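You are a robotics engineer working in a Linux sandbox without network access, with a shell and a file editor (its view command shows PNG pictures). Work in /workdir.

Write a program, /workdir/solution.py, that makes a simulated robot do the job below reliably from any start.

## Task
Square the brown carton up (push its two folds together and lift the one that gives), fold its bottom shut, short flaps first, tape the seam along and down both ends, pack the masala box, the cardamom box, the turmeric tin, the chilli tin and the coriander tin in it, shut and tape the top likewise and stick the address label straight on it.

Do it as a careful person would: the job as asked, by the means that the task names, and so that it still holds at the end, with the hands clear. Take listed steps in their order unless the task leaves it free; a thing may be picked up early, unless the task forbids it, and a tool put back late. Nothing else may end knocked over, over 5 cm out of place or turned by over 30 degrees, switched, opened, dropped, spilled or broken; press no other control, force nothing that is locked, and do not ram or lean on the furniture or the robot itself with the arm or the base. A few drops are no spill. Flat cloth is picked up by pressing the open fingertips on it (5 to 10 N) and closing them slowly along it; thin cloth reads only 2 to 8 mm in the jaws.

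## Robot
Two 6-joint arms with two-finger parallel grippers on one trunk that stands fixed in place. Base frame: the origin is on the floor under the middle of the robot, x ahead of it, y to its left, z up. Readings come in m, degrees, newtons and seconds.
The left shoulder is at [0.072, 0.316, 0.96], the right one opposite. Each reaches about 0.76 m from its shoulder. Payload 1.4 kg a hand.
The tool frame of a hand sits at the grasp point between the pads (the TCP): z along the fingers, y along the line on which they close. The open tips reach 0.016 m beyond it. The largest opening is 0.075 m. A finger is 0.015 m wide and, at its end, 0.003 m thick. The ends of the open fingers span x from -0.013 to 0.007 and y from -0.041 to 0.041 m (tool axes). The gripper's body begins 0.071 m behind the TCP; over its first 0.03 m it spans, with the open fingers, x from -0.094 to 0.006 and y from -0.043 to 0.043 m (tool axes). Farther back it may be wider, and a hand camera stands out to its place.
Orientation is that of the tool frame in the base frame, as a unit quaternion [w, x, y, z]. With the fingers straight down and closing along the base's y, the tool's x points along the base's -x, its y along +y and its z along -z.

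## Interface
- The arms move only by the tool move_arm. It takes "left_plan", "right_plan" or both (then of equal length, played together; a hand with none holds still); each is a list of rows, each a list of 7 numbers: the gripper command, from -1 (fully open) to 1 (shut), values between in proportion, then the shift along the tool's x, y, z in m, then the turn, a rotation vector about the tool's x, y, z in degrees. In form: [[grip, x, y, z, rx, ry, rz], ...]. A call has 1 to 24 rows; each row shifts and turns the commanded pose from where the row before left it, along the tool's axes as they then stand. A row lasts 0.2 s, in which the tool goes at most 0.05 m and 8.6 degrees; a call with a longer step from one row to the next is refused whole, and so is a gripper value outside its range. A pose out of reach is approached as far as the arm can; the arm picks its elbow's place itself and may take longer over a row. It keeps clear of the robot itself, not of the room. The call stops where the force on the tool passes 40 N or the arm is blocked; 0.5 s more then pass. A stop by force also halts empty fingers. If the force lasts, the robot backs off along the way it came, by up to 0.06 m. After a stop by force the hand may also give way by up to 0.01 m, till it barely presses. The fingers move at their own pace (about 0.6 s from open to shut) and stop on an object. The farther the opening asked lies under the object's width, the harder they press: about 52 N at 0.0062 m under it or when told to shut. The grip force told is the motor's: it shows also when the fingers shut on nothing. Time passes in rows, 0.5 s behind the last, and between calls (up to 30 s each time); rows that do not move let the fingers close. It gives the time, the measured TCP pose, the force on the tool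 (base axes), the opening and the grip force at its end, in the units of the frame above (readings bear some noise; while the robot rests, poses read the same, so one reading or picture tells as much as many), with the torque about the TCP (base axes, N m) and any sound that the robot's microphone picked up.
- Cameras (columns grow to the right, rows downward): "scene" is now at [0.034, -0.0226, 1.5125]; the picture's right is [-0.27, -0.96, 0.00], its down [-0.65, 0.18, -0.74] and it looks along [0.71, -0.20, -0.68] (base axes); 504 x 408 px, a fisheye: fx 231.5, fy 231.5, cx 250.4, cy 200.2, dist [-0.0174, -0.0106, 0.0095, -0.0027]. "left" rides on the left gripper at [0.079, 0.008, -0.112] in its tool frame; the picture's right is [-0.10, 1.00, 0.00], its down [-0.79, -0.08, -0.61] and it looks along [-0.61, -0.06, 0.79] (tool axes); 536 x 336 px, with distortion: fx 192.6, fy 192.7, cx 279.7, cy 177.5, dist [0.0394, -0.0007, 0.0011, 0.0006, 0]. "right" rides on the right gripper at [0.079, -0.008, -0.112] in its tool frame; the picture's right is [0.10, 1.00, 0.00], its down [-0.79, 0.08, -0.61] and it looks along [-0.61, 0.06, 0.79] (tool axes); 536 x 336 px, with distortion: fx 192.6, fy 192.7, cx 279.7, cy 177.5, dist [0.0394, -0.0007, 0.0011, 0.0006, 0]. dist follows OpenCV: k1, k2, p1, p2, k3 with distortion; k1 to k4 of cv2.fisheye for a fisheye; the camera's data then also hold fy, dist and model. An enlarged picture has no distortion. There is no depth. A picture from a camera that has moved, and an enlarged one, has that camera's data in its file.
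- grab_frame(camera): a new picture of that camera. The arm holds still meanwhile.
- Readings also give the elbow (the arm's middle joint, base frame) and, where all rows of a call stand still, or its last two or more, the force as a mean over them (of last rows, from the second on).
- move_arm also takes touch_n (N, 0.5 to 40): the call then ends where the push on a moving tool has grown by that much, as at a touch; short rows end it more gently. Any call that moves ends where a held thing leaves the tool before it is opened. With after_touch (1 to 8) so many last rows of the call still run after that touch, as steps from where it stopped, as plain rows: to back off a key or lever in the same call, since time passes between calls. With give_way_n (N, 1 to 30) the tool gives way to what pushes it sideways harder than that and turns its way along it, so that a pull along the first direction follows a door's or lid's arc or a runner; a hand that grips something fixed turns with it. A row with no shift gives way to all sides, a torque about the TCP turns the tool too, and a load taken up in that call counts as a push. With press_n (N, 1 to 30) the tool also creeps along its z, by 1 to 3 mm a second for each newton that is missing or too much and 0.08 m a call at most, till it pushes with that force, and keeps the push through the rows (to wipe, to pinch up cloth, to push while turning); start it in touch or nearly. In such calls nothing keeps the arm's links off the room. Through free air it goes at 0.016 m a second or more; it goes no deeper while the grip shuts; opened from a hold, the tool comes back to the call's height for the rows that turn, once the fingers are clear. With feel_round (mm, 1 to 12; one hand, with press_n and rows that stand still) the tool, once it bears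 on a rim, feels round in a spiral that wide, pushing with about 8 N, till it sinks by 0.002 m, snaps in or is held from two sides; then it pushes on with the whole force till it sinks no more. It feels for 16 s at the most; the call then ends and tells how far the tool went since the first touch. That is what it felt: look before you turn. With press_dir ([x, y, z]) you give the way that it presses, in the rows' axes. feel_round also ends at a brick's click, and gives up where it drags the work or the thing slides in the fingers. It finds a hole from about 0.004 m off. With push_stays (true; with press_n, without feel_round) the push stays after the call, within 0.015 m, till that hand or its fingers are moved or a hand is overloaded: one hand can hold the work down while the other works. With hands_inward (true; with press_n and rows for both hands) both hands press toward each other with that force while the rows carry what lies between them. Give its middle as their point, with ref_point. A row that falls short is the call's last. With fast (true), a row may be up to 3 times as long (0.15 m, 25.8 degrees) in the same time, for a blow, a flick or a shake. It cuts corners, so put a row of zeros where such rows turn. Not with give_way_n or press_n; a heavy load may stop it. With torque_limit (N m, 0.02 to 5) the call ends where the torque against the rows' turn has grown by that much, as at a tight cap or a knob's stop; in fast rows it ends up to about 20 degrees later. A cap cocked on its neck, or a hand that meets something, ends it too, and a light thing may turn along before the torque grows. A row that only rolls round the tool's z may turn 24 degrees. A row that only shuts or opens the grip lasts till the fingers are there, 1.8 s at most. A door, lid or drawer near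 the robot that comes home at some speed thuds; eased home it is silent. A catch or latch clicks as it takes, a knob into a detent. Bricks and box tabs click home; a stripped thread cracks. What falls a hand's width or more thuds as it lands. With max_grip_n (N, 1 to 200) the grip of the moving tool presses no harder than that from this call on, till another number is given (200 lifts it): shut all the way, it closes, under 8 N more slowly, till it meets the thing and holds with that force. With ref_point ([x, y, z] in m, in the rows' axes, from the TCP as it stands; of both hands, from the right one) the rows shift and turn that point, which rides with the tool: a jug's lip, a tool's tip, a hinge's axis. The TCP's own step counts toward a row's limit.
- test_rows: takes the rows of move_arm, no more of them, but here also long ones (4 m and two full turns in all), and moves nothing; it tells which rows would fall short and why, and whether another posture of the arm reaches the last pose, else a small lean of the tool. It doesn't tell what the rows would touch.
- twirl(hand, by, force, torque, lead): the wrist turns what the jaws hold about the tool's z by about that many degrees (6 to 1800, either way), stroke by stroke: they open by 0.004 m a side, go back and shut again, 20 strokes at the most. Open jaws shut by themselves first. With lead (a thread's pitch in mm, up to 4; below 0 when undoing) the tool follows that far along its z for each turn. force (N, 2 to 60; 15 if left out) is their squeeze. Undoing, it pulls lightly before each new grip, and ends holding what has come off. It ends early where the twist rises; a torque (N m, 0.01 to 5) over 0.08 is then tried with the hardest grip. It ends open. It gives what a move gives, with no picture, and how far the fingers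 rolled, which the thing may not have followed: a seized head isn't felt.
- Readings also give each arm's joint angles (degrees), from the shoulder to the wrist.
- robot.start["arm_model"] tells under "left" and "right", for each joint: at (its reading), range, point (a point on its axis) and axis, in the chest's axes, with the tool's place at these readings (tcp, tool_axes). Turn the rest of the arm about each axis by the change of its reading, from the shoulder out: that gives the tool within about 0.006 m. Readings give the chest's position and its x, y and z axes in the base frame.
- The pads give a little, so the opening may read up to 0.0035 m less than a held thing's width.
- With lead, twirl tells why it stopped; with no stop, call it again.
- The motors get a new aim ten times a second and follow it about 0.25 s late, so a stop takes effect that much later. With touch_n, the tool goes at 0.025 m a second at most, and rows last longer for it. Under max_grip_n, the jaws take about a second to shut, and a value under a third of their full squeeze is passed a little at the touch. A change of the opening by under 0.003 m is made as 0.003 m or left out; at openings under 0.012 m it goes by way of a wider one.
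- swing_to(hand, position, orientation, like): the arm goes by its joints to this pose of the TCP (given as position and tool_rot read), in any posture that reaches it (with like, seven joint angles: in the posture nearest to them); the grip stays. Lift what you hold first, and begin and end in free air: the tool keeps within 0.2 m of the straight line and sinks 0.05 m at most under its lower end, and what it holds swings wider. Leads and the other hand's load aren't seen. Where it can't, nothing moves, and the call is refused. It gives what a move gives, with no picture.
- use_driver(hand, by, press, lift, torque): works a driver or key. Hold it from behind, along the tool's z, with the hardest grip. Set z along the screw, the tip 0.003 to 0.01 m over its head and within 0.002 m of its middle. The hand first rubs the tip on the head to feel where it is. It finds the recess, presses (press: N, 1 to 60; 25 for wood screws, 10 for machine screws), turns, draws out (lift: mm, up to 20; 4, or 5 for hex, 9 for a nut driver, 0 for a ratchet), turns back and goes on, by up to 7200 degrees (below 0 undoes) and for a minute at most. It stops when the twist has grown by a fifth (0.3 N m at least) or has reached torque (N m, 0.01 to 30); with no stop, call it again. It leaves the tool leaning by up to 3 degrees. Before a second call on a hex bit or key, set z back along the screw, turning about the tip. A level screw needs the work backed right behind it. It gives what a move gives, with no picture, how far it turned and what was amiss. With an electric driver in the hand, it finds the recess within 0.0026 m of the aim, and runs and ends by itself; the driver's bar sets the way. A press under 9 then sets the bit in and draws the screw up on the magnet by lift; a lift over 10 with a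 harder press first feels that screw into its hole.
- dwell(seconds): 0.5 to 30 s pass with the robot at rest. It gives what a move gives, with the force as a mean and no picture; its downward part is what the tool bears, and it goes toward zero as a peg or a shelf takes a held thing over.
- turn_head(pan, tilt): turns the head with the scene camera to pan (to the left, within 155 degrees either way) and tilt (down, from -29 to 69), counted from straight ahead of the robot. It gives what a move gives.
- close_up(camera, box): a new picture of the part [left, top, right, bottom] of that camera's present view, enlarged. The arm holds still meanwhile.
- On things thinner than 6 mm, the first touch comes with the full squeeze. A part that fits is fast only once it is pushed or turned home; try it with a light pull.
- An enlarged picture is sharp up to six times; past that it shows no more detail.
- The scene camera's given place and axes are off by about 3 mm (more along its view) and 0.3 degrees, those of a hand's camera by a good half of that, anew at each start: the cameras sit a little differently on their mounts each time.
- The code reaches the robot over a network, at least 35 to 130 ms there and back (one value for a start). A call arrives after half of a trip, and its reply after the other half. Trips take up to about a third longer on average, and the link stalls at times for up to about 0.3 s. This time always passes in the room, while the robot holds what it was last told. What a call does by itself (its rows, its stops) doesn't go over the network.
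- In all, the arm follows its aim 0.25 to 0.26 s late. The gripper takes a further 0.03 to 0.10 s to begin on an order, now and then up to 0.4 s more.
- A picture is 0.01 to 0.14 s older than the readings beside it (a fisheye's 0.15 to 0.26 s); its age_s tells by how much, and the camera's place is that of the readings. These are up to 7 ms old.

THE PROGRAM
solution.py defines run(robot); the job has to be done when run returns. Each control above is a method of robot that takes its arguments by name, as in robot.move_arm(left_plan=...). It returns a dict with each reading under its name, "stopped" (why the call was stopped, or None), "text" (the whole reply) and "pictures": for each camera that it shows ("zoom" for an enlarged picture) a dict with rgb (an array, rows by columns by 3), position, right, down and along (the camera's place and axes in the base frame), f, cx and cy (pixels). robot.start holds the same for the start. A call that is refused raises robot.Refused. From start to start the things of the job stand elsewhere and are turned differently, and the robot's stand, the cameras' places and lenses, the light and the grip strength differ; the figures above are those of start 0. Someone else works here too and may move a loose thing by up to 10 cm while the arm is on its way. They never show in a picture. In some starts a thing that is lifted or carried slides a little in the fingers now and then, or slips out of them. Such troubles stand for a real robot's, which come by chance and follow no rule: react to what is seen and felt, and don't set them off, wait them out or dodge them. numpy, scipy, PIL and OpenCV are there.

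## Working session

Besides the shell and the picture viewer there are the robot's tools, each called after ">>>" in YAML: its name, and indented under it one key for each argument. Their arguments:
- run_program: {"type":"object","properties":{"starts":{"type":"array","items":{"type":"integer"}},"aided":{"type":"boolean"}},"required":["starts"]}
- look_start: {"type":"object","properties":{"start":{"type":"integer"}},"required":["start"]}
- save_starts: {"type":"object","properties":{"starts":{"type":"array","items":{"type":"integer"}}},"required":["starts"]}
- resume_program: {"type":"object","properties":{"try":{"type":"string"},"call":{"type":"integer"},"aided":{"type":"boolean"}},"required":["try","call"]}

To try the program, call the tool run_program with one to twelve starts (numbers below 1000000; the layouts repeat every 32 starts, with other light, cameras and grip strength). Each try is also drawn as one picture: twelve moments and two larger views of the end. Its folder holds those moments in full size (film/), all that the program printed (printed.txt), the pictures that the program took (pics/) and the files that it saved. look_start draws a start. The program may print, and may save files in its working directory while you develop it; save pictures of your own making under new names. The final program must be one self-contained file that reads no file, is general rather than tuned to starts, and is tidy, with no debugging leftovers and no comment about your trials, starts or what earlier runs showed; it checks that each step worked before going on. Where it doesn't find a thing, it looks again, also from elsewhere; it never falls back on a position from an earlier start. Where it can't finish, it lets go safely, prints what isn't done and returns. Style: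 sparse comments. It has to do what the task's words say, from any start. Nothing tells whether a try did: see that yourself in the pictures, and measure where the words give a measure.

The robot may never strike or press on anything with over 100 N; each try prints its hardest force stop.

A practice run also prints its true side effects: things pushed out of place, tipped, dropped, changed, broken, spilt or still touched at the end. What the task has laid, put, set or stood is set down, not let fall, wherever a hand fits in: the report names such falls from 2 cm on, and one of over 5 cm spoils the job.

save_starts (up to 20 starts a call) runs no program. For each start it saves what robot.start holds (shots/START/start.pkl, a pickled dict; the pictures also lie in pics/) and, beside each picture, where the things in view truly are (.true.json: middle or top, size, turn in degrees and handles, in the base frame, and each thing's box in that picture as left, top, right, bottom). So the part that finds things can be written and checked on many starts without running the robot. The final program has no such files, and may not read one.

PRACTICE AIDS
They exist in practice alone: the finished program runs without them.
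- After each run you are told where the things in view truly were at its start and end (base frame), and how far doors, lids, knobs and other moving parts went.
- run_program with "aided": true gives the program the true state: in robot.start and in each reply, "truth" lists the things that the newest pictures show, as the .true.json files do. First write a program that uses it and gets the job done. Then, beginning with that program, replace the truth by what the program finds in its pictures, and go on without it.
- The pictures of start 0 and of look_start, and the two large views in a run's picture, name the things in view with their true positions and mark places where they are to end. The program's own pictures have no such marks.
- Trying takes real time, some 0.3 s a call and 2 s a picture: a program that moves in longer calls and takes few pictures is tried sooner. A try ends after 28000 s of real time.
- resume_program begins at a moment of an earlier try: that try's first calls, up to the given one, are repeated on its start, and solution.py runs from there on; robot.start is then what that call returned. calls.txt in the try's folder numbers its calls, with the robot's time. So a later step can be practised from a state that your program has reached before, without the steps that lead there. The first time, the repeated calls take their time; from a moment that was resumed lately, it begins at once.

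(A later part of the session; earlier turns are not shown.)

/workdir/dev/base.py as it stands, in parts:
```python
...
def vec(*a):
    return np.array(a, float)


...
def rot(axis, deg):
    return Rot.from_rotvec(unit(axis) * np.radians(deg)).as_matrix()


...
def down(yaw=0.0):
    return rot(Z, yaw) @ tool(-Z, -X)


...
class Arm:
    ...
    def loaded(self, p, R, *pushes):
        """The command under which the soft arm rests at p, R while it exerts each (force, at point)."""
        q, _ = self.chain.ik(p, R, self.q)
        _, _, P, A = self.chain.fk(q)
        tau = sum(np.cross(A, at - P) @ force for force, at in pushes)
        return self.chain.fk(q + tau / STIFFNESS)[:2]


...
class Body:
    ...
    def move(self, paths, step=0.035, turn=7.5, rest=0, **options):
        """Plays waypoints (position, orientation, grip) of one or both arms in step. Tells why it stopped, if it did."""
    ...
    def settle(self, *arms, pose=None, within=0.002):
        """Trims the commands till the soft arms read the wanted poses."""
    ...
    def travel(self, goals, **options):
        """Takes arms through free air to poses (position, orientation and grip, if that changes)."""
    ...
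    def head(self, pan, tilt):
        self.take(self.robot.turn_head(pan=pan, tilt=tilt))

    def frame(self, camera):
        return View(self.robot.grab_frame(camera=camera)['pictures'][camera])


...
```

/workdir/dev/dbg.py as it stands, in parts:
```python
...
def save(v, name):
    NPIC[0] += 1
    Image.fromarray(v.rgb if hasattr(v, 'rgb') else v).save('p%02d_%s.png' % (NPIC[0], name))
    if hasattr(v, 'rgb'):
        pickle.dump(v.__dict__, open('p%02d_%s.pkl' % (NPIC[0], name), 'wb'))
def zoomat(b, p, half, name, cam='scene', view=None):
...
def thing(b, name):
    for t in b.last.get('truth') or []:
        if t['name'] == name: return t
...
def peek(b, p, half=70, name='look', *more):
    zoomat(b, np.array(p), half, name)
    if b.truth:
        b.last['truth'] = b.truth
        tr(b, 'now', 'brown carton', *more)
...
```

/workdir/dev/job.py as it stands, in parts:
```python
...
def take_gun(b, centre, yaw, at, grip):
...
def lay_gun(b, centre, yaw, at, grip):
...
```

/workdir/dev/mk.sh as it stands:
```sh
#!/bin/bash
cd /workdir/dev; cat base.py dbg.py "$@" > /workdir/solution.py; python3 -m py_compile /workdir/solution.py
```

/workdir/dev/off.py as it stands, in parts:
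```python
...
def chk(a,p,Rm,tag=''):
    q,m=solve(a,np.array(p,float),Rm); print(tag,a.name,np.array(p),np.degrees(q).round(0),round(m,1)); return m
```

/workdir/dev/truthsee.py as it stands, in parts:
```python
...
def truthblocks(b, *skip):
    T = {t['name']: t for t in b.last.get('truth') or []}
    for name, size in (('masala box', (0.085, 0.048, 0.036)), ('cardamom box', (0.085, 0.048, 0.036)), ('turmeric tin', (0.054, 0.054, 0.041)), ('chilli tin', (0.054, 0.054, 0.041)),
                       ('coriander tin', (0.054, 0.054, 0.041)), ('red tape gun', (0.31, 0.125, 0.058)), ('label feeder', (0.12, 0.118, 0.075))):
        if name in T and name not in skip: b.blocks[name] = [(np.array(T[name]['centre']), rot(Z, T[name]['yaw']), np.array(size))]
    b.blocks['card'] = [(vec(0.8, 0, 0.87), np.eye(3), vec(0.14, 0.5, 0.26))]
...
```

>>> run_program:
  starts: [28,60,92,124,156,188]
  aided: true

```text
start 28: the program ran to its end; ended at 23 s after 18 calls; force stops 0; side effects: spice carton is still touched; spice carton right is still touched; picture: runs/061_start28/film.png
truly, at the start (base frame, m): brown carton middle [0.415, 0.075, 0.742], turned -90.0 degrees; masala box middle [0.49, 0.444, 0.758], turned -144.0 degrees; brown carton inside top [0.37, 0.075, 0.818], turned -90.0 degrees; cardamom box middle [0.553, 0.277, 0.758], turned 27.0 degrees; turmeric tin middle [0.27, 0.364, 0.76], turned -55.0 degrees; chilli tin middle [0.374, 0.37, 0.76], turned 18.0 degrees; coriander tin middle [0.624, 0.187, 0.76], turned -115.0 degrees; address label middle [0.405, -0.43, 0.815], turned -90.0 degrees; label feeder middle [0.431, -0.43, 0.777], turned -90.0 degrees; red tape gun middle [0.438, -0.281, 0.769], turned 2.0 degrees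; brown carton left bottom flap middle [0.33, 0.11, 0.748], turned to 0.0 degrees (shut 90.0, open 0.0); brown carton left wall middle [0.415, 0.11, 0.748], turned to 2.0 degrees (shut 90.0, open 0.0); brown carton front bottom flap middle [0.326, 0.075, 0.742], turned to 0.0 degrees (shut 90.0, open 0.0); brown carton left top flap middle [0.5, 0.11, 0.748], turned to 0.0 degrees (shut 90.0, open 0.0); brown carton right bottom flap middle [0.33, -0.11, 0.744], turned to -0.0 degrees (shut 90.0, open 0.0); brown carton front top flap middle [0.504, 0.075, 0.742], turned to 0.0 degrees (shut 90.0, open 0.0)
truly, at the end (base frame, m): brown carton middle [0.419, 0.089, 0.748], turned -87.0 degrees; masala box middle [0.49, 0.444, 0.758], turned -144.0 degrees; brown carton inside top [0.373, 0.091, 0.824], turned -87.0 degrees; cardamom box middle [0.553, 0.277, 0.758], turned 27.0 degrees; turmeric tin middle [0.27, 0.364, 0.76], turned -55.0 degrees; chilli tin middle [0.374, 0.37, 0.76], turned 18.0 degrees; coriander tin middle [0.624, 0.187, 0.76], turned -115.0 degrees; address label middle [0.405, -0.43, 0.815], turned -90.0 degrees; brown carton right wall middle [0.427, -0.095, 0.761], turned to 2.0 degrees (shut 90.0, open 0.0); brown carton left wall middle [0.417, 0.125, 0.753], turned to 2.0 degrees (shut 90.0, open 0.0); red tape gun middle [0.438, -0.282, 0.769], turned 1.0 degrees; brown carton right bottom flap middle [0.342, -0.099, 0.76], turned to -0.0 degrees (shut 90.0, open 0.0); brown carton back wall middle [0.426, -0.06, 0.765], turned to 178.0 degrees (shut 90.0, open 0.0); brown carton left bottom flap middle [0.332, 0.12, 0.752], turned to 0.0 degrees (shut 90.0, open 0.0); brown carton left top flap middle [0.502, 0.129, 0.753], turned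 to 0.0 degrees (shut 90.0, open 0.0); brown carton back bottom flap middle [0.337, -0.064, 0.765], turned to 0.0 degrees (shut 90.0, open 0.0)
truly, parts that move: brown carton left bottom flap turns from 90 (shut) to 0 (open) degrees: 0 at the start, 0 to 0 on the way, 0 at the end; brown carton left wall turns from 90 (shut) to 0 (open) degrees: 2 at the start, 2 to 2 on the way, 2 at the end; brown carton front bottom flap turns from 90 (shut) to 0 (open) degrees: 0 at the start, 0 to 0 on the way, 0 at the end; brown carton left top flap turns from 90 (shut) to 0 (open) degrees: 0 at the start, 0 to 0 on the way, 0 at the end; brown carton right bottom flap turns from 90 (shut) to 0 (open) degrees: -0 at the start, -0 to -0 on the way, -0 at the end; brown carton front top flap turns from 90 (shut) to 0 (open) degrees: 0 at the start, 0 to 0 on the way, 0 at the end; brown carton right wall turns from 90 (shut) to 0 (open) degrees: 2 at the start, 2 to 2 on the way, 2 at the end; brown carton back wall turns from 90 (shut) to 0 (open) degrees: 178 at the start, 178 to 178 on the way, 178 at the end
   truth: brown carton [0.415, 0.075, 0.742] yaw -90.0 tilt 0; fbf=0; ftf=0; lbf=0; ltf=0; lw=2; rbf=-0
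   [t=23.0] STOP stopped in row 3 (right hand): the arm was blocked (hand on something outside); the commanded pose is now the measured one
RES 28 25 8 29 R [-0.1672  0.7809] [-3.3 -0.4] L [0.2029 0.753 ] [5.7 5.5] 2.0 [0.74, 0.756] stopped in row 3 (right hand): the arm was blocked (hand on something outside); the commanded pose is now the measured one

start 60: the program ran to its end; ended at 21 s after 16 calls; force stops 0; side effects: spice carton is still touched; spice carton right is still touched; picture: runs/061_start60/film.png
truly, at the start (base frame, m): brown carton middle [0.415, 0.075, 0.742], turned -90.0 degrees; masala box middle [0.49, 0.444, 0.758], turned -144.0 degrees; brown carton inside top [0.37, 0.075, 0.818], turned -90.0 degrees; cardamom box middle [0.553, 0.277, 0.758], turned 27.0 degrees; turmeric tin middle [0.27, 0.364, 0.76], turned -55.0 degrees; chilli tin middle [0.374, 0.37, 0.76], turned 18.0 degrees; coriander tin middle [0.624, 0.187, 0.76], turned -115.0 degrees; address label middle [0.405, -0.43, 0.815], turned -90.0 degrees; label feeder middle [0.431, -0.43, 0.777], turned -90.0 degrees; red tape gun middle [0.438, -0.281, 0.769], turned 2.0 degrees; brown carton left bottom flap middle [0.33, 0.11, 0.748], turned to 0.0 degrees (shut 90.0, open 0.0); brown carton left wall middle [0.415, 0.11, 0.748], turned to 2.0 degrees (shut 90.0, open 0.0); brown carton front bottom flap middle [0.326, 0.075, 0.742], turned to 0.0 degrees (shut 90.0, open 0.0); brown carton right bottom flap middle [0.33, -0.11, 0.744], turned to -0.0 degrees (shut 90.0, open 0.0); brown carton right wall middle [0.415, -0.11, 0.744], turned to 2.0 degrees (shut 90.0, open 0.0); brown carton back bottom flap middle [0.326, -0.075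, 0.751], turned to 0.0 degrees (shut 90.0, open 0.0)
truly, at the end (base frame, m): brown carton middle [0.417, 0.09, 0.742], turned -87.0 degrees; masala box middle [0.49, 0.444, 0.758], turned -144.0 degrees; brown carton inside top [0.373, 0.088, 0.819], turned -87.0 degrees; cardamom box middle [0.553, 0.277, 0.758], turned 27.0 degrees; turmeric tin middle [0.27, 0.364, 0.76], turned -55.0 degrees; chilli tin middle [0.374, 0.37, 0.76], turned 18.0 degrees; coriander tin middle [0.624, 0.187, 0.76], turned -115.0 degrees; address label middle [0.405, -0.43, 0.815], turned -90.0 degrees; brown carton right wall middle [0.426, -0.094, 0.755], turned to 9.9 degrees (shut 90.0, open 0.0); brown carton left wall middle [0.416, 0.126, 0.759], turned to 9.9 degrees (shut 90.0, open 0.0); red tape gun middle [0.438, -0.281, 0.769], turned 2.0 degrees; brown carton back wall middle [0.424, -0.058, 0.771], turned to 170.1 degrees (shut 90.0, open 0.0); brown carton right bottom flap middle [0.341, -0.098, 0.755], turned to -0.0 degrees (shut 90.0, open 0.0); brown carton left top flap middle [0.5, 0.13, 0.759], turned to -0.0 degrees (shut 90.0, open 0.0); brown carton left bottom flap middle [0.331, 0.123, 0.759], turned to -0.0 degrees (shut 90.0, open 0.0); brown carton back bottom flap middle [0.335, -0.062, 0.771], turned to -0.0 degrees (shut 90.0, open 0.0)
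truly, parts that move: brown carton left bottom flap turns from 90 (shut) to 0 (open) degrees: 0 at the start, 0 to 0 on the way, -0 at the end; brown carton left wall turns from 90 (shut) to 0 (open) degrees: 2 at the start, 2 to 9.9 on the way, 9.9 at the end; brown carton front bottom flap turns from 90 (shut) to 0 (open) degrees: 0 at the start, 0 to 0 on the way, 0 at the end; brown carton right bottom flap turns from 90 (shut) to 0 (open) degrees: -0 at the start, -0 to -0 on the way, -0 at the end; brown carton right wall turns from 90 (shut) to 0 (open) degrees: 2 at the start, 2 to 9.9 on the way, 9.9 at the end; brown carton back bottom flap turns from 90 (shut) to 0 (open) degrees: 0 at the start, 0 to 0 on the way, -0 at the end; brown carton back wall turns from 90 (shut) to 0 (open) degrees: 178 at the start, 170.1 to 178 on the way, 170.1 at the end; brown carton left top flap turns from 90 (shut) to 0 (open) degrees: 0 at the start, 0 to 0 on the way, -0 at the end
   truth: bbf=0; brown carton [0.415, 0.075, 0.742] yaw -90.0 tilt 0; fbf=0; lbf=0; lw=2; rbf=-0; rw=2
RES 60 33 8 23 R [-0.1593  0.7832] [-21.7  -0.3] L [0.2028 0.7516] [20.5 13.2] 9.9 [0.74, 0.744] None

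start 92: the program ran to its end; ended at 24 s after 18 calls; force stops 0; side effects: spice carton is still touched; spice carton right is still touched; picture: runs/061_start92/film.png
truly, at the start (base frame, m): brown carton middle [0.415, 0.075, 0.742], turned -90.0 degrees; masala box middle [0.49, 0.444, 0.758], turned -144.0 degrees; brown carton inside top [0.37, 0.075, 0.818], turned -90.0 degrees; cardamom box middle [0.553, 0.277, 0.758], turned 27.0 degrees; turmeric tin middle [0.27, 0.364, 0.76], turned -55.0 degrees; chilli tin middle [0.374, 0.37, 0.76], turned 18.0 degrees; coriander tin middle [0.624, 0.187, 0.76], turned -115.0 degrees; address label middle [0.405, -0.43, 0.815], turned -90.0 degrees; label feeder middle [0.431, -0.43, 0.777], turned -90.0 degrees; red tape gun middle [0.438, -0.281, 0.769], turned 2.0 degrees; brown carton left bottom flap middle [0.33, 0.11, 0.748], turned to 0.0 degrees (shut 90.0, open 0.0); brown carton left wall middle [0.415, 0.11, 0.748], turned to 2.0 degrees (shut 90.0, open 0.0); brown carton front bottom flap middle [0.326, 0.075, 0.742], turned to 0.0 degrees (shut 90.0, open 0.0); brown carton right bottom flap middle [0.33, -0.11, 0.744], turned to -0.0 degrees (shut 90.0, open 0.0); brown carton left top flap middle [0.5, 0.11, 0.748], turned to 0.0 degrees (shut 90.0, open 0.0); brown carton right wall middle [0.415, -0.11, 0.744], turned to 2.0 degrees (shut 90.0, open 0.0)
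truly, at the end (base frame, m): brown carton middle [0.417, 0.091, 0.749], turned -88.0 degrees; masala box middle [0.49, 0.444, 0.758], turned -144.0 degrees; brown carton inside top [0.371, 0.093, 0.825], turned -88.0 degrees; cardamom box middle [0.553, 0.277, 0.758], turned 27.0 degrees; turmeric tin middle [0.27, 0.364, 0.76], turned -55.0 degrees; chilli tin middle [0.374, 0.37, 0.76], turned 18.0 degrees; coriander tin middle [0.624, 0.187, 0.76], turned -115.0 degrees; address label middle [0.405, -0.43, 0.815], turned -90.0 degrees; brown carton right wall middle [0.425, -0.094, 0.761], turned to 2.0 degrees (shut 90.0, open 0.0); brown carton left wall middle [0.415, 0.126, 0.754], turned to 2.0 degrees (shut 90.0, open 0.0); red tape gun middle [0.439, -0.281, 0.769], turned 1.0 degrees; brown carton right bottom flap middle [0.34, -0.097, 0.759], turned to -0.0 degrees (shut 90.0, open 0.0); brown carton back wall middle [0.423, -0.058, 0.766], turned to 178.0 degrees (shut 90.0, open 0.0); brown carton left top flap middle [0.5, 0.13, 0.756], turned to 0.0 degrees (shut 90.0, open 0.0); brown carton left bottom flap middle [0.331, 0.122, 0.752], turned to -0.2 degrees (shut 90.0, open 0.0); brown carton back bottom flap middle [0.334, -0.062, 0.764], turned to 0.0 degrees (shut 90.0, open 0.0)
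truly, parts that move: brown carton left bottom flap turns from 90 (shut) to 0 (open) degrees: 0 at the start, -0.2 to 0 on the way, -0.2 at the end; brown carton left wall turns from 90 (shut) to 0 (open) degrees: 2 at the start, 2 to 2 on the way, 2 at the end; brown carton front bottom flap turns from 90 (shut) to 0 (open) degrees: 0 at the start, 0 to 0 on the way, 0 at the end; brown carton right bottom flap turns from 90 (shut) to 0 (open) degrees: -0 at the start, -0 to -0 on the way, -0 at the end; brown carton left top flap turns from 90 (shut) to 0 (open) degrees: 0 at the start, 0 to 0 on the way, 0 at the end; brown carton right wall turns from 90 (shut) to 0 (open) degrees: 2 at the start, 2 to 2 on the way, 2 at the end; brown carton back wall turns from 90 (shut) to 0 (open) degrees: 178 at the start, 178 to 178 on the way, 178 at the end; brown carton back bottom flap turns from 90 (shut) to 0 (open) degrees: 0 at the start, 0 to 0 on the way, 0 at the end
   truth: brown carton [0.415, 0.075, 0.742] yaw -90.0 tilt 0; fbf=0; lbf=0; ltf=0; lw=2; rbf=-0; rw=2
   [t=23.9] STOP stopped in row 4 (right hand): the arm was blocked; the commanded pose is now the measured one
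RES 92 40 8 29 R [-0.1655  0.7811] [-5.1 -1.7] L [0.2073 0.75  ] [6.4 3.9] 2.0 [0.741, 0.758] stopped in row 4 (right hand): the arm was blocked; the commanded pose is now the measured one

start 124: the program ran to its end; ended at 24 s after 18 calls; force stops 0; side effects: spice carton is still touched; spice carton right is still touched; picture: runs/061_start124/film.png
truly, at the start (base frame, m): brown carton middle [0.415, 0.075, 0.742], turned -90.0 degrees; masala box middle [0.49, 0.444, 0.758], turned -144.0 degrees; brown carton inside top [0.37, 0.075, 0.818], turned -90.0 degrees; cardamom box middle [0.553, 0.277, 0.758], turned 27.0 degrees; turmeric tin middle [0.27, 0.364, 0.76], turned -55.0 degrees; chilli tin middle [0.374, 0.37, 0.76], turned 18.0 degrees; coriander tin middle [0.624, 0.187, 0.76], turned -115.0 degrees; address label middle [0.405, -0.43, 0.815], turned -90.0 degrees; brown carton back bottom flap middle [0.326, -0.075, 0.751], turned to 0.0 degrees (shut 90.0, open 0.0); brown carton back wall middle [0.415, -0.075, 0.751], turned to 178.0 degrees (shut 90.0, open 0.0); brown carton front bottom flap middle [0.326, 0.075, 0.742], turned to 0.0 degrees (shut 90.0, open 0.0); brown carton left bottom flap middle [0.33, 0.11, 0.748], turned to 0.0 degrees (shut 90.0, open 0.0); brown carton left wall middle [0.415, 0.11, 0.748], turned to 2.0 degrees (shut 90.0, open 0.0); brown carton back top flap middle [0.504, -0.075, 0.751], turned to 0.0 degrees (shut 90.0, open 0.0); brown carton left top flap middle [0.5, 0.11, 0.748], turned to 0.0 degrees (shut 90.0, open 0.0); brown carton front top flap middle [0.504, 0.075, 0.742], turned to 0.0 degrees (shut 90.0, open 0.0)
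truly, at the end (base frame, m): brown carton middle [0.42, 0.093, 0.749], turned -89.0 degrees; masala box middle [0.49, 0.444, 0.758], turned -144.0 degrees; brown carton inside top [0.374, 0.096, 0.825], turned -89.0 degrees; cardamom box middle [0.554, 0.277, 0.758], turned 26.0 degrees; turmeric tin middle [0.27, 0.364, 0.76], turned -55.0 degrees; chilli tin middle [0.374, 0.37, 0.76], turned 18.0 degrees; coriander tin middle [0.624, 0.187, 0.76], turned -115.0 degrees; brown carton right wall middle [0.424, -0.092, 0.762], turned to 2.0 degrees (shut 90.0, open 0.0); brown carton left wall middle [0.419, 0.128, 0.753], turned to 2.0 degrees (shut 90.0, open 0.0); brown carton right bottom flap middle [0.339, -0.094, 0.761], turned to -0.0 degrees (shut 90.0, open 0.0); brown carton back wall middle [0.423, -0.056, 0.766], turned to 178.0 degrees (shut 90.0, open 0.0); red tape gun middle [0.438, -0.284, 0.769], turned 1.0 degrees; brown carton left top flap middle [0.504, 0.13, 0.754], turned to 0.0 degrees (shut 90.0, open 0.0); brown carton left bottom flap middle [0.334, 0.126, 0.752], turned to -0.0 degrees (shut 90.0, open 0.0); brown carton back bottom flap middle [0.334, -0.058, 0.766], turned to 0.0 degrees (shut 90.0, open 0.0); brown carton back top flap middle [0.512, -0.054, 0.767], turned to 0.0 degrees (shut 90.0, open 0.0)
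truly, parts that move: brown carton back bottom flap turns from 90 (shut) to 0 (open) degrees: 0 at the start, 0 to 0 on the way, 0 at the end; brown carton back wall turns from 90 (shut) to 0 (open) degrees: 178 at the start, 178 to 178 on the way, 178 at the end; brown carton front bottom flap turns from 90 (shut) to 0 (open) degrees: 0 at the start, 0 to 0.4 on the way, 0.4 at the end; brown carton left bottom flap turns from 90 (shut) to 0 (open) degrees: 0 at the start, 0 to 0 on the way, -0 at the end; brown carton left wall turns from 90 (shut) to 0 (open) degrees: 2 at the start, 2 to 2 on the way, 2 at the end; brown carton back top flap turns from 90 (shut) to 0 (open) degrees: 0 at the start, 0 to 0 on the way, 0 at the end; brown carton left top flap turns from 90 (shut) to 0 (open) degrees: 0 at the start, 0 to 0 on the way, 0 at the end; brown carton front top flap turns from 90 (shut) to 0 (open) degrees: 0 at the start, 0 to 0 on the way, 0 at the end
   truth: bbf=0; brown carton [0.415, 0.075, 0.742] yaw -90.0 tilt 0; btf=0; bw=178; fbf=0; ftf=0; lbf=0; ltf=0; lw=2
   [t=23.5] STOP stopped in row 4 (right hand): the arm was blocked; the commanded pose is now the measured one
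RES 124 48 8 29 R [-0.1632  0.783 ] [-2.9  0.3] L [0.2109 0.7483] [5.1 3.2] 2.0 [0.74, 0.757] stopped in row 4 (right hand): the arm was blocked; the commanded pose is now the measured one

start 156: the program ran to its end; ended at 23 s after 16 calls; force stops 0; side effects: spice carton is still touched; spice carton back is still touched; picture: runs/061_start156/film.png
truly, at the start (base frame, m): brown carton middle [0.415, 0.075, 0.742], turned -90.0 degrees; masala box middle [0.49, 0.444, 0.758], turned -144.0 degrees; brown carton inside top [0.37, 0.075, 0.818], turned -90.0 degrees; cardamom box middle [0.553, 0.277, 0.758], turned 27.0 degrees; turmeric tin middle [0.27, 0.364, 0.76], turned -55.0 degrees; chilli tin middle [0.374, 0.37, 0.76], turned 18.0 degrees; coriander tin middle [0.624, 0.187, 0.76], turned -115.0 degrees; address label middle [0.405, -0.43, 0.815], turned -90.0 degrees; brown carton back bottom flap middle [0.326, -0.075, 0.751], turned to 0.0 degrees (shut 90.0, open 0.0); brown carton back wall middle [0.415, -0.075, 0.751], turned to 178.0 degrees (shut 90.0, open 0.0); brown carton front bottom flap middle [0.326, 0.075, 0.742], turned to 0.0 degrees (shut 90.0, open 0.0); brown carton left bottom flap middle [0.33, 0.11, 0.748], turned to 0.0 degrees (shut 90.0, open 0.0); brown carton left wall middle [0.415, 0.11, 0.748], turned to 2.0 degrees (shut 90.0, open 0.0); brown carton back top flap middle [0.504, -0.075, 0.751], turned to 0.0 degrees (shut 90.0, open 0.0); brown carton front top flap middle [0.504, 0.075, 0.742], turned to 0.0 degrees (shut 90.0, open 0.0); brown carton left top flap middle [0.5, 0.11, 0.748], turned to 0.0 degrees (shut 90.0, open 0.0)
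truly, at the end (base frame, m): brown carton middle [0.416, 0.091, 0.742], turned -89.0 degrees; masala box middle [0.49, 0.444, 0.758], turned -144.0 degrees; brown carton inside top [0.372, 0.09, 0.819], turned -89.0 degrees; cardamom box middle [0.553, 0.277, 0.758], turned 27.0 degrees; turmeric tin middle [0.27, 0.364, 0.76], turned -55.0 degrees; chilli tin middle [0.374, 0.37, 0.76], turned 18.0 degrees; coriander tin middle [0.624, 0.187, 0.76], turned -115.0 degrees; address label middle [0.405, -0.43, 0.815], turned -90.0 degrees; brown carton right wall middle [0.42, -0.093, 0.756], turned to 11.1 degrees (shut 90.0, open 0.0); brown carton left wall middle [0.416, 0.128, 0.76], turned to 11.1 degrees (shut 90.0, open 0.0); brown carton back wall middle [0.419, -0.056, 0.775], turned to 168.9 degrees (shut 90.0, open 0.0); red tape gun middle [0.438, -0.281, 0.769], turned 2.0 degrees; brown carton right bottom flap middle [0.335, -0.094, 0.756], turned to -0.0 degrees (shut 90.0, open 0.0); brown carton left bottom flap middle [0.331, 0.126, 0.76], turned to 0.0 degrees (shut 90.0, open 0.0); brown carton left top flap middle [0.501, 0.13, 0.76], turned to -0.0 degrees (shut 90.0, open 0.0); brown carton back bottom flap middle [0.33, -0.058, 0.775], turned to 0.0 degrees (shut 90.0, open 0.0)
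truly, parts that move: brown carton back bottom flap turns from 90 (shut) to 0 (open) degrees: 0 at the start, 0 to 0 on the way, 0 at the end; brown carton back wall turns from 90 (shut) to 0 (open) degrees: 178 at the start, 168.9 to 178 on the way, 168.9 at the end; brown carton front bottom flap turns from 90 (shut) to 0 (open) degrees: 0 at the start, 0 to 0.1 on the way, 0.1 at the end; brown carton left bottom flap turns from 90 (shut) to 0 (open) degrees: 0 at the start, 0 to 0 on the way, 0 at the end; brown carton left wall turns from 90 (shut) to 0 (open) degrees: 2 at the start, 2 to 11.1 on the way, 11.1 at the end; brown carton back top flap turns from 90 (shut) to 0 (open) degrees: 0 at the start, 0 to 0 on the way, -0 at the end; brown carton front top flap turns from 90 (shut) to 0 (open) degrees: 0 at the start, 0 to 0 on the way, 0 at the end; brown carton left top flap turns from 90 (shut) to 0 (open) degrees: 0 at the start, 0 to 0 on the way, -0 at the end
   truth: bbf=0; brown carton [0.415, 0.075, 0.742] yaw -90.0 tilt 0; btf=0; bw=178; fbf=0; ftf=0; lbf=0; ltf=0; lw=2
RES 156 33 0 23 R [-0.1558  0.7832] [-24.2   2.8] L [0.2039 0.7519] [20.8 10.2] 11.1 [0.74, 0.744] None

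start 188: the program ran to its end; ended at 23 s after 18 calls; force stops 0; side effects: spice carton is still touched; spice carton right is still touched; picture: runs/061_start188/film.png
truly, at the start (base frame, m): brown carton middle [0.415, 0.075, 0.742], turned -90.0 degrees; masala box middle [0.49, 0.444, 0.758], turned -144.0 degrees; brown carton inside top [0.37, 0.075, 0.818], turned -90.0 degrees; cardamom box middle [0.553, 0.277, 0.758], turned 27.0 degrees; turmeric tin middle [0.27, 0.364, 0.76], turned -55.0 degrees; chilli tin middle [0.374, 0.37, 0.76], turned 18.0 degrees; coriander tin middle [0.624, 0.187, 0.76], turned -115.0 degrees; address label middle [0.405, -0.43, 0.815], turned -90.0 degrees; brown carton back bottom flap middle [0.326, -0.075, 0.751], turned to 0.0 degrees (shut 90.0, open 0.0); brown carton back wall middle [0.415, -0.075, 0.751], turned to 178.0 degrees (shut 90.0, open 0.0); brown carton front bottom flap middle [0.326, 0.075, 0.742], turned to 0.0 degrees (shut 90.0, open 0.0); brown carton left bottom flap middle [0.33, 0.11, 0.748], turned to 0.0 degrees (shut 90.0, open 0.0); brown carton left wall middle [0.415, 0.11, 0.748], turned to 2.0 degrees (shut 90.0, open 0.0); brown carton back top flap middle [0.504, -0.075, 0.751], turned to 0.0 degrees (shut 90.0, open 0.0); brown carton front top flap middle [0.504, 0.075, 0.742], turned to 0.0 degrees (shut 90.0, open 0.0); brown carton left top flap middle [0.5, 0.11, 0.748], turned to 0.0 degrees (shut 90.0, open 0.0)
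truly, at the end (base frame, m): brown carton middle [0.418, 0.089, 0.749], turned -88.0 degrees; masala box middle [0.49, 0.444, 0.758], turned -144.0 degrees; brown carton inside top [0.372, 0.092, 0.825], turned -88.0 degrees; cardamom box middle [0.553, 0.277, 0.758], turned 27.0 degrees; turmeric tin middle [0.27, 0.364, 0.76], turned -55.0 degrees; chilli tin middle [0.374, 0.37, 0.76], turned 18.0 degrees; coriander tin middle [0.624, 0.187, 0.76], turned -115.0 degrees; address label middle [0.405, -0.43, 0.815], turned -90.0 degrees; brown carton right wall middle [0.423, -0.095, 0.762], turned to 2.0 degrees (shut 90.0, open 0.0); brown carton left wall middle [0.417, 0.125, 0.753], turned to 2.0 degrees (shut 90.0, open 0.0); brown carton right bottom flap middle [0.338, -0.098, 0.761], turned to -0.0 degrees (shut 90.0, open 0.0); brown carton back wall middle [0.422, -0.06, 0.766], turned to 178.0 degrees (shut 90.0, open 0.0); red tape gun middle [0.438, -0.287, 0.769], turned -1.0 degrees; brown carton left bottom flap middle [0.332, 0.122, 0.752], turned to -0.1 degrees (shut 90.0, open 0.0); brown carton left top flap middle [0.502, 0.127, 0.754], turned to 0.0 degrees (shut 90.0, open 0.0); brown carton back bottom flap middle [0.333, -0.062, 0.765], turned to 0.0 degrees (shut 90.0, open 0.0)
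truly, parts that move: brown carton back bottom flap turns from 90 (shut) to 0 (open) degrees: 0 at the start, 0 to 0 on the way, 0 at the end; brown carton back wall turns from 90 (shut) to 0 (open) degrees: 178 at the start, 178 to 178 on the way, 178 at the end; brown carton front bottom flap turns from 90 (shut) to 0 (open) degrees: 0 at the start, 0 to 0.5 on the way, 0.5 at the end; brown carton left bottom flap turns from 90 (shut) to 0 (open) degrees: 0 at the start, -0.1 to 0 on the way, -0.1 at the end; brown carton left wall turns from 90 (shut) to 0 (open) degrees: 2 at the start, 2 to 2 on the way, 2 at the end; brown carton back top flap turns from 90 (shut) to 0 (open) degrees: 0 at the start, 0 to 0 on the way, 0 at the end; brown carton front top flap turns from 90 (shut) to 0 (open) degrees: 0 at the start, 0 to 0 on the way, 0 at the end; brown carton left top flap turns from 90 (shut) to 0 (open) degrees: 0 at the start, 0 to 0 on the way, 0 at the end
   truth: bbf=0; brown carton [0.415, 0.075, 0.742] yaw -90.0 tilt 0; btf=0; bw=178; fbf=0; ftf=0; lbf=0; ltf=0; lw=2
   [t=23.3] STOP stopped in row 4 (right hand): the arm was blocked; the commanded pose is now the measured one
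RES 188 33 14 29 R [-0.1691  0.7807] [-2.6 -0.4] L [0.2053 0.7516] [7.7 4.4] 2.0 [0.74, 0.757] stopped in row 4 (right hand): the arm was blocked; the commanded pose is now the measured one
```

```bash
cd /workdir/dev; cat > sq.py <<'E'
def ang(b):
    w = thing(b, 'brown carton left wall') or thing(b, 'brown carton right wall')
    if w: return w['now']
    w = thing(b, 'brown carton back wall'); return 180 - w['now'] if w else -1
def trial(b, tl, trr, hl=0.0, hr=0.0, lift=0.02, dn=8, x=0.415, y=0.085):
    L, R = b.L, b.R
    RL = rot(X, -tl) @ rot(Y, -5) @ down(); RR = rot(X, trr) @ rot(Y, -5) @ down()
    l = vec(x, y + 0.11, 0.74) - 0.016 * RL[:, 2]; r = vec(x, y - 0.26, 0.74) - 0.016 * RR[:, 2]
    b.move({L: [(l + 0.02 * Z + 0.018 * Y, RL, 1)], R: [(r + 0.02 * Z - 0.018 * Y, RR, 1)]})
    b.settle(L, R)
    b.move({L: [L.loaded(l + 0.018 * Y, RL, (-4 * Z, l))], R: [R.loaded(r - 0.018 * Y, RR, (-4 * Z, r))]}, step=0.006, rest=1)
    l[2], r[2] = L.p[2] + hl, R.p[2] + hr
    z0 = L.p[2], R.p[2]
    for k in range(2 if hl or hr else 0):
        b.move({L: [(l + 0.018 * Y, RL)], R: [(r - 0.018 * Y, RR)]}, step=0.004, rest=1)
        for a, g in ((L, l), (R, r)): a.trim = a.trim + (g[2] - a.p[2]) * Z
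    def hold(F): return [L.loaded(l, RL, (-F * Y - (0 if hl else dn) * Z, l + 0.016 * RL[:, 2]))]
    def push(F, up): return [R.loaded(r + up * Z, RR, (F * Y, r + 0.016 * RR[:, 2]))]
    b.move({R: push(5, 0), L: hold(5)}, step=0.005, turn=2, rest=1)
    z1 = L.p[2], R.p[2]; r[1] = R.p[1]; l[1] = L.p[1]
    for F in (8, 11, 14, 17, 20, 23, 26):
        why = b.move({R: push(F, lift), L: hold(F)}, step=0.006, turn=2, rest=1)
        if ang(b) > 4 or why: break
    w = thing(b, 'brown carton')
    print('RES L', tl, hl, 'R', trr, hr, 'lift', lift, 'dn', dn, '->', F, ang(b), 'dz', (1000 * (np.array(z1) - z0)).round(1), round(1000 * (L.p[2] - z0[0]), 1), 'FR', R.force[1:], 'FL', L.force[1:], w and (w['foot_top_z'], w['centre'][:2], w['yaw']), bool(why))
    b.move({R: push(3, lift), L: hold(3)}, step=0.01, turn=4)
    b.move({R: [(r + 0.003 * Z - 0.012 * Y, RR)], L: [(l + 0.012 * Y + 0.003 * Z, RL)]}, step=0.01, turn=4)
    if ang(b) > 2.05: print('  stays', ang(b))
E
cat > e33.py <<'E'
def run(robot):
    b = Body(robot); L, R = b.L, b.R
    b.head(0, 58); peek(b, vec(0.42, 0, 0.75), 130); truthblocks(b)
    at = vec(-0.085, -0.0178, -0.003)
    take_gun(b, vec(0.438, -0.281, 0.769), 2, at, down()); lay_gun(b, vec(0.42, -0.6, 0.769), -30, at, down())
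    b.travel({L: (vec(0.415, 0.24, 0.84), rot(X, -30) @ down(), 1), R: (vec(0.415, -0.21, 0.84), down(), 1)})
    b.move({L: [(vec(0.415, 0.23, 0.775),)], R: [(vec(0.415, -0.205, 0.775),)]})
    trial(b, 33, 0, y=0.078)
    for tl in (10, 22, 33, 44, 55): trial(b, tl, -4)
    for trr in (-12, 4): trial(b, 33, trr)
    for dn in (3, 18): trial(b, 33, -4, dn=dn)
    for hr in (0.002, 0.004, 0.006, 0.008): trial(b, 33, 28, hr=hr)
    for hl in (0.001, 0.002, 0.003): trial(b, 25, -4, hl=hl)
E
./mk.sh job.py truthsee.py sq.py e33.py
```

```text
(no output)
```

>>> run_program:
  starts: [92]
  aided: true

```text
start 92: the program ran to its end; ended at 381 s after 257 calls; force stops 0; side effects: none; picture: runs/062_start92/film.png
truly, at the start (base frame, m): brown carton middle [0.415, 0.075, 0.742], turned -90.0 degrees; masala box middle [0.49, 0.444, 0.758], turned -144.0 degrees; brown carton inside top [0.37, 0.075, 0.818], turned -90.0 degrees; cardamom box middle [0.553, 0.277, 0.758], turned 27.0 degrees; turmeric tin middle [0.27, 0.364, 0.76], turned -55.0 degrees; chilli tin middle [0.374, 0.37, 0.76], turned 18.0 degrees; coriander tin middle [0.624, 0.187, 0.76], turned -115.0 degrees; address label middle [0.405, -0.43, 0.815], turned -90.0 degrees; label feeder middle [0.431, -0.43, 0.777], turned -90.0 degrees; red tape gun middle [0.438, -0.281, 0.769], turned 2.0 degrees; brown carton left bottom flap middle [0.33, 0.11, 0.748], turned to 0.0 degrees (shut 90.0, open 0.0); brown carton left wall middle [0.415, 0.11, 0.748], turned to 2.0 degrees (shut 90.0, open 0.0); brown carton front bottom flap middle [0.326, 0.075, 0.742], turned to 0.0 degrees (shut 90.0, open 0.0); brown carton right bottom flap middle [0.33, -0.11, 0.744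], turned to -0.0 degrees (shut 90.0, open 0.0); brown carton left top flap middle [0.5, 0.11, 0.748], turned to 0.0 degrees (shut 90.0, open 0.0); brown carton right wall middle [0.415, -0.11, 0.744], turned to 2.0 degrees (shut 90.0, open 0.0)
truly, at the end (base frame, m): brown carton middle [0.399, 0.13, 0.742], turned -87.0 degrees; masala box middle [0.49, 0.444, 0.758], turned -144.0 degrees; brown carton inside top [0.355, 0.127, 0.818], turned -87.0 degrees; cardamom box middle [0.554, 0.277, 0.758], turned 26.0 degrees; turmeric tin middle [0.27, 0.364, 0.76], turned -55.0 degrees; chilli tin middle [0.374, 0.37, 0.76], turned 18.0 degrees; coriander tin middle [0.624, 0.187, 0.76], turned -115.0 degrees; address label middle [0.405, -0.43, 0.815], turned -90.0 degrees; brown carton left wall middle [0.397, 0.165, 0.748], turned to 2.0 degrees (shut 90.0, open 0.0); brown carton left top flap middle [0.482, 0.169, 0.748], turned to -0.0 degrees (shut 90.0, open 0.0); brown carton front top flap middle [0.488, 0.134, 0.742], turned to 0.3 degrees (shut 90.0, open 0.0); brown carton left bottom flap middle [0.313, 0.16, 0.748], turned to -0.0 degrees (shut 90.0, open 0.0); brown carton right wall middle [0.409, -0.055, 0.744], turned to 2.0 degrees (shut 90.0, open 0.0); brown carton front bottom flap middle [0.311, 0.125, 0.742], turned to 0.3 degrees (shut 90.0, open 0.0); brown carton right bottom flap middle [0.324, -0.059, 0.744], turned to 0.2 degrees (shut 90.0, open 0.0); brown carton back wall middle [0.407, -0.02, 0.751], turned to 178.0 degrees (shut 90.0, open 0.0)
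truly, parts that move: brown carton left bottom flap turns from 90 (shut) to 0 (open) degrees: 0 at the start, -0.1 to 0.1 on the way, -0 at the end; brown carton left wall turns from 90 (shut) to 0 (open) degrees: 2 at the start, 2 to 9.7 on the way, 2 at the end; brown carton front bottom flap turns from 90 (shut) to 0 (open) degrees: 0 at the start, 0 to 0.3 on the way, 0.3 at the end; brown carton right bottom flap turns from 90 (shut) to 0 (open) degrees: -0 at the start, -0.1 to 0.2 on the way, 0.2 at the end; brown carton left top flap turns from 90 (shut) to 0 (open) degrees: 0 at the start, 0 to 0.1 on the way, -0 at the end; brown carton right wall turns from 90 (shut) to 0 (open) degrees: 2 at the start, 2 to 9.7 on the way, 2 at the end; brown carton back bottom flap turns from 90 (shut) to 0 (open) degrees: 0 at the start, 0 to 0.2 on the way, 0.2 at the end; brown carton back wall turns from 90 (shut) to 0 (open) degrees: 178 at the start, 170.3 to 178 on the way, 178 at the end
 0.7679] e [0.6 2.7 3.9] [ 0.3  0.2 -0.3] F [-1.6  0.6  8.5] gap 0.0217 58.1  
RES L 33 0.0 R 0 0.0 lift 0.02 dn 8 -> 20 8.6 dz [-0.5  4.1] 0.5 FR [-20.7  -0.4] FL [20.2  9.5] ([0.74, 0.744], [0.417, 0.09], -89.0) False
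RES L 10 0.0 R -4 0.0 lift 0.02 dn 8 -> 23 9.7 dz [-0.4  3.1] 0.4 FR [-22.2   1.8] FL [22.4  6.3] ([0.74, 0.744], [0.417, 0.087], -89.0) False
RES L 22 0.0 R -4 0.0 lift 0.02 dn 8 -> 26 6.9 dz [-0.7  2.7] 0.8 FR [-25.9   3.6] FL [25.  10.3] ([0.74, 0.744], [0.417, 0.107], -88.0) False
RES L 33 0.0 R -4 0.0 lift 0.02 dn 8 -> 23 7.8 dz [-0.6  4.3] 1.5 FR [-22.3   0.4] FL [21.6  5.2] ([0.74, 0.744], [0.415, 0.103], -89.0) False
RES L 44 0.0 R -4 0.0 lift 0.02 dn 8 -> 17 9.1 dz [-0.4  2.8] 0.6 FR [-17.2  -0.9] FL [18.1  6.5] ([0.74, 0.743], [0.41, 0.092], -90.0) False
RES L 55 0.0 R -4 0.0 lift 0.02 dn 8 -> 17 8.9 dz [-0.8  2.4] 0.3 FR [-18.8   0.5] FL [16.7  7.4] ([0.74, 0.743], [0.407, 0.092], -89.0) False
RES L 33 0.0 R -12 0.0 lift 0.02 dn 8 -> 26 2.0 dz [-0.2  1. ] 1.3 FR [-23.9   0.6] FL [25.5  6.6] ([0.74, 0.754], [0.406, 0.102], -88.0) False
RES L 33 0.0 R 4 0.0 lift 0.02 dn 8 -> 17 8.0 dz [-0.5  1.5] 0.2 FR [-15.5  -1.3] FL [15.4  4.2] ([0.74, 0.743], [0.403, 0.094], -89.0) False
RES L 33 0.0 R -4 0.0 lift 0.02 dn 3 -> 23 8.2 dz [0.1 3.3] 1.8 FR [-23.1   1.2] FL [21.9  0. ] ([0.74, 0.744], [0.408, 0.092], -89.0) False
RES L 33 0.0 R -4 0.0 lift 0.02 dn 18 -> 26 2.0 dz [-3.4  3.8] 16.4 FR [ 2.1 -1.2] FL [-0.2  1.4] ([0.74, 0.743], [0.404, 0.079], -90.0) False
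RES L 33 0.0 R 28 0.002 lift 0.02 dn 8 -> 11 6.2 dz [-0.4  7.8] -0.3 FR [-10.2   0.2] FL [12.1 10.4] ([0.74, 0.747], [0.405, 0.093], -89.0) False
RES L 33 0.0 R 28 0.004 lift 0.02 dn 8 -> 26 2.0 dz [-0.9 11.3] 27.3 FR [-0.4 -1.2] FL [-0.2  1.8] ([0.74, 0.743], [0.404, 0.073], -90.0) False
RES L 33 0.0 R 28 0.006 lift 0.02 dn 8 -> 26 2.0 dz [-0.7 12.1] 29.0 FR [ 0.2 -2.3] FL [-0.1  1. ] ([0.74, 0.743], [0.403, 0.072], -90.0) False
RES L 33 0.0 R 28 0.008 lift 0.02 dn 8 -> 26 2.0 dz [-0.9 15.6] 29.0 FR [-0.7 -1.2] FL [0.2 0.7] ([0.74, 0.743], [0.401, 0.07], -90.0) False
RES L 25 0.001 R -4 0.0 lift 0.02 dn 8 -> 26 2.0 dz [6.  0.3] 38.6 FR [ 0.2 -1.8] FL [ 0.  -2.5] ([0.74, 0.743], [0.4, 0.116], -87.0) False
RES L 25 0.002 R -4 0.0 lift 0.02 dn 8 -> 26 2.0 dz [7.8 1.2] 42.3 FR [-0.7 -0.5] FL [-0.4 -1.2] ([0.74, 0.743], [0.399, 0.131], -87.0) False
RES L 25 0.003 R -4 0.0 lift 0.02 dn 8 -> 26 2.0 dz [7.7 2.1] 43.1 FR [ 1.1 -0.6] FL [0.5 0.4] ([0.74, 0.743], [0.399, 0.13], -87.0) False
```

```bash
cd /workdir; python3 mont.py /tmp/m.png 4 $(for s in 0 2 5 9 13 15 17 21 24 26 29 31; do echo shots/$s/pics/000_scene.png; done); cat mont.py; cat dev/off.py
```

```text
import sys
from PIL import Image, ImageDraw
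out=sys.argv[1]; n=int(sys.argv[2]); fs=sys.argv[3:]
ims=[Image.open(f).convert('RGB') for f in fs]
w=max(i.width for i in ims); h=max(i.height for i in ims)
W=Image.new('RGB',(w*n,h*((len(ims)+n-1)//n)))
for i,im in enumerate(ims):
    ImageDraw.Draw(im).text((3,3),fs[i].split('/')[-1],fill=(255,255,0))
    W.paste(im,(i%n*w,i//n*h))
W.save(out)
import sys; sys.path.insert(0,'/workdir/dev')
from base import *
import pickle
np.set_printoptions(precision=3, suppress=True, linewidth=200)
S=pickle.load(open('/workdir/shots/4/start.pkl','rb'))
L,R=Arm('left',S),Arm('right',S)
def loadview(f):
    v=View.__new__(View); v.__dict__.update(pickle.load(open(f,'rb'))); return v
def chk(a,p,Rm,tag=''):
    q,m=solve(a,np.array(p,float),Rm); print(tag,a.name,np.array(p),np.degrees(q).round(0),round(m,1)); return m
```

View /tmp/m.png

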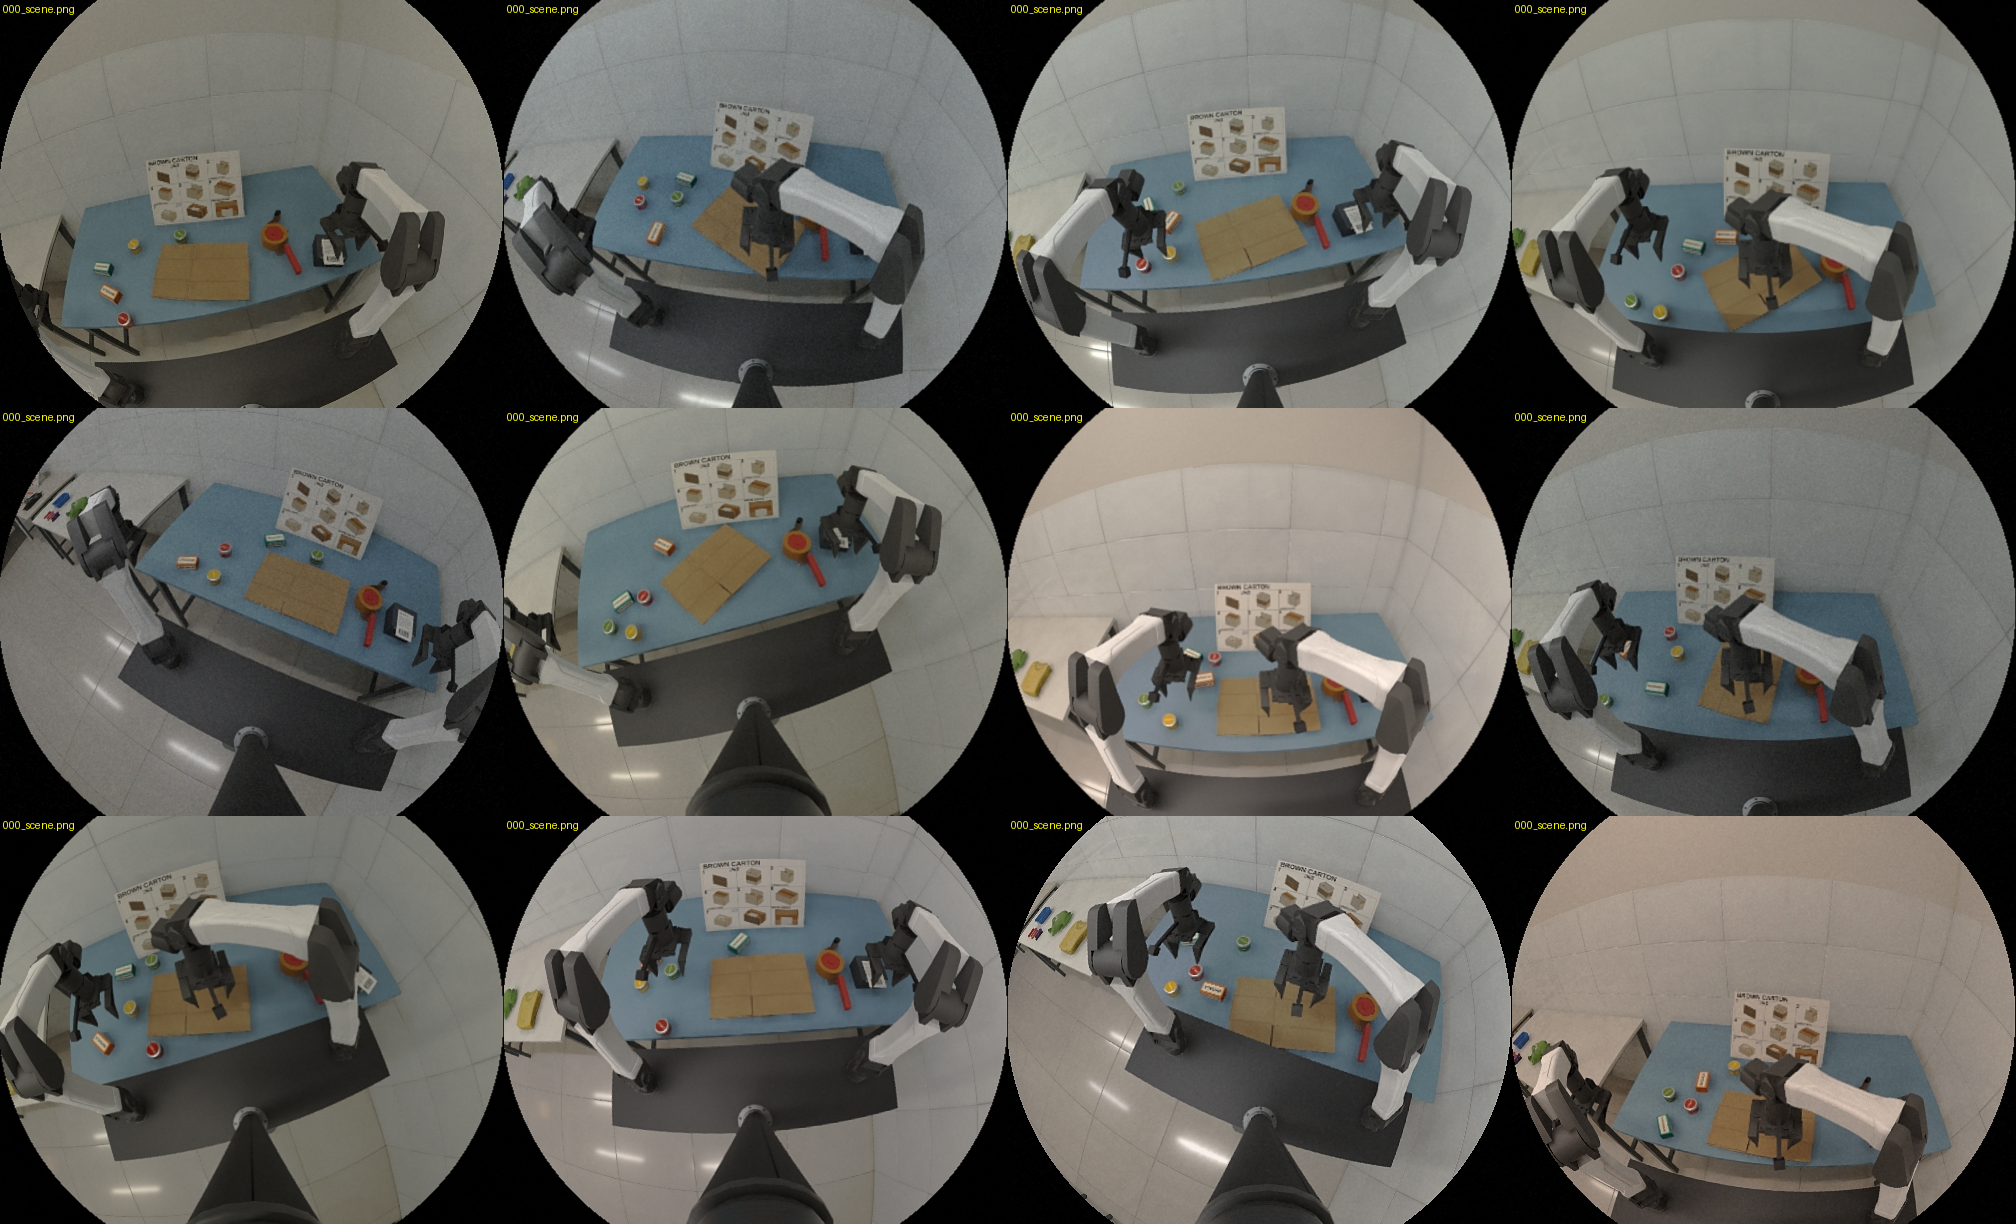

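```bash
cd /workdir/dev; python3 - <<'E'
from off import *
print(np.degrees(L.chain.limits))
for p,yaw in (((0.03,0.6,1.0),95),((0.06,0.56,0.98),90)):
    chk(L,p,down(yaw)); chk(R,np.array(p)*[1,-1,1],down(-yaw))
E
cat > e34.py <<'E'
import json
def run(robot):
    b = Body(robot); L, R = b.L, b.R
    b.blocks['unknown'] = [(vec(0.6, 0, 0.76), np.eye(3), vec(0.8, 1.5, 0.14)), (vec(0.8, 0, 0.87), np.eye(3), vec(0.14, 0.5, 0.26))]
    b.travel({a: (vec(0.04, 0.58 * a.side, 0.99), down(95 * a.side), -1) for a in (L, R)})
    b.head(0, 58); v = b.frame('scene'); save(v, 'all'); T = {}
    for name, p, half in (('left', (0.42, 0.33, 0.76), 100), ('mid', (0.4, 0.02, 0.74), 85), ('right', (0.4, -0.37, 0.78), 85)):
        zoomat(b, vec(*p), half, name, view=v); T.update({t['name']: t for t in b.truth})
    json.dump(T, open('truth.json', 'w'))
    b.head(150, 0)
E
./mk.sh job.py truthsee.py e34.py
```

```text
[[-148.  173.]
 [ -88.  118.]
 [   2.  175.]
 [ -88.   88.]
 [   2.  178.]
 [-118.  118.]]
 left [0.03 0.6  1.  ] [-96.  16.  81.  82.  90.  -1.] 5.6
 right [ 0.03 -0.6   1.  ] [-96.  16.  81.  82.  90.  -1.] 5.6
 left [0.06 0.56 0.98] [-90.   7.  97.  76.  90.   0.] 12.2
 right [ 0.06 -0.56  0.98] [-90.   7.  97.  76.  90.   0.] 12.2
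```

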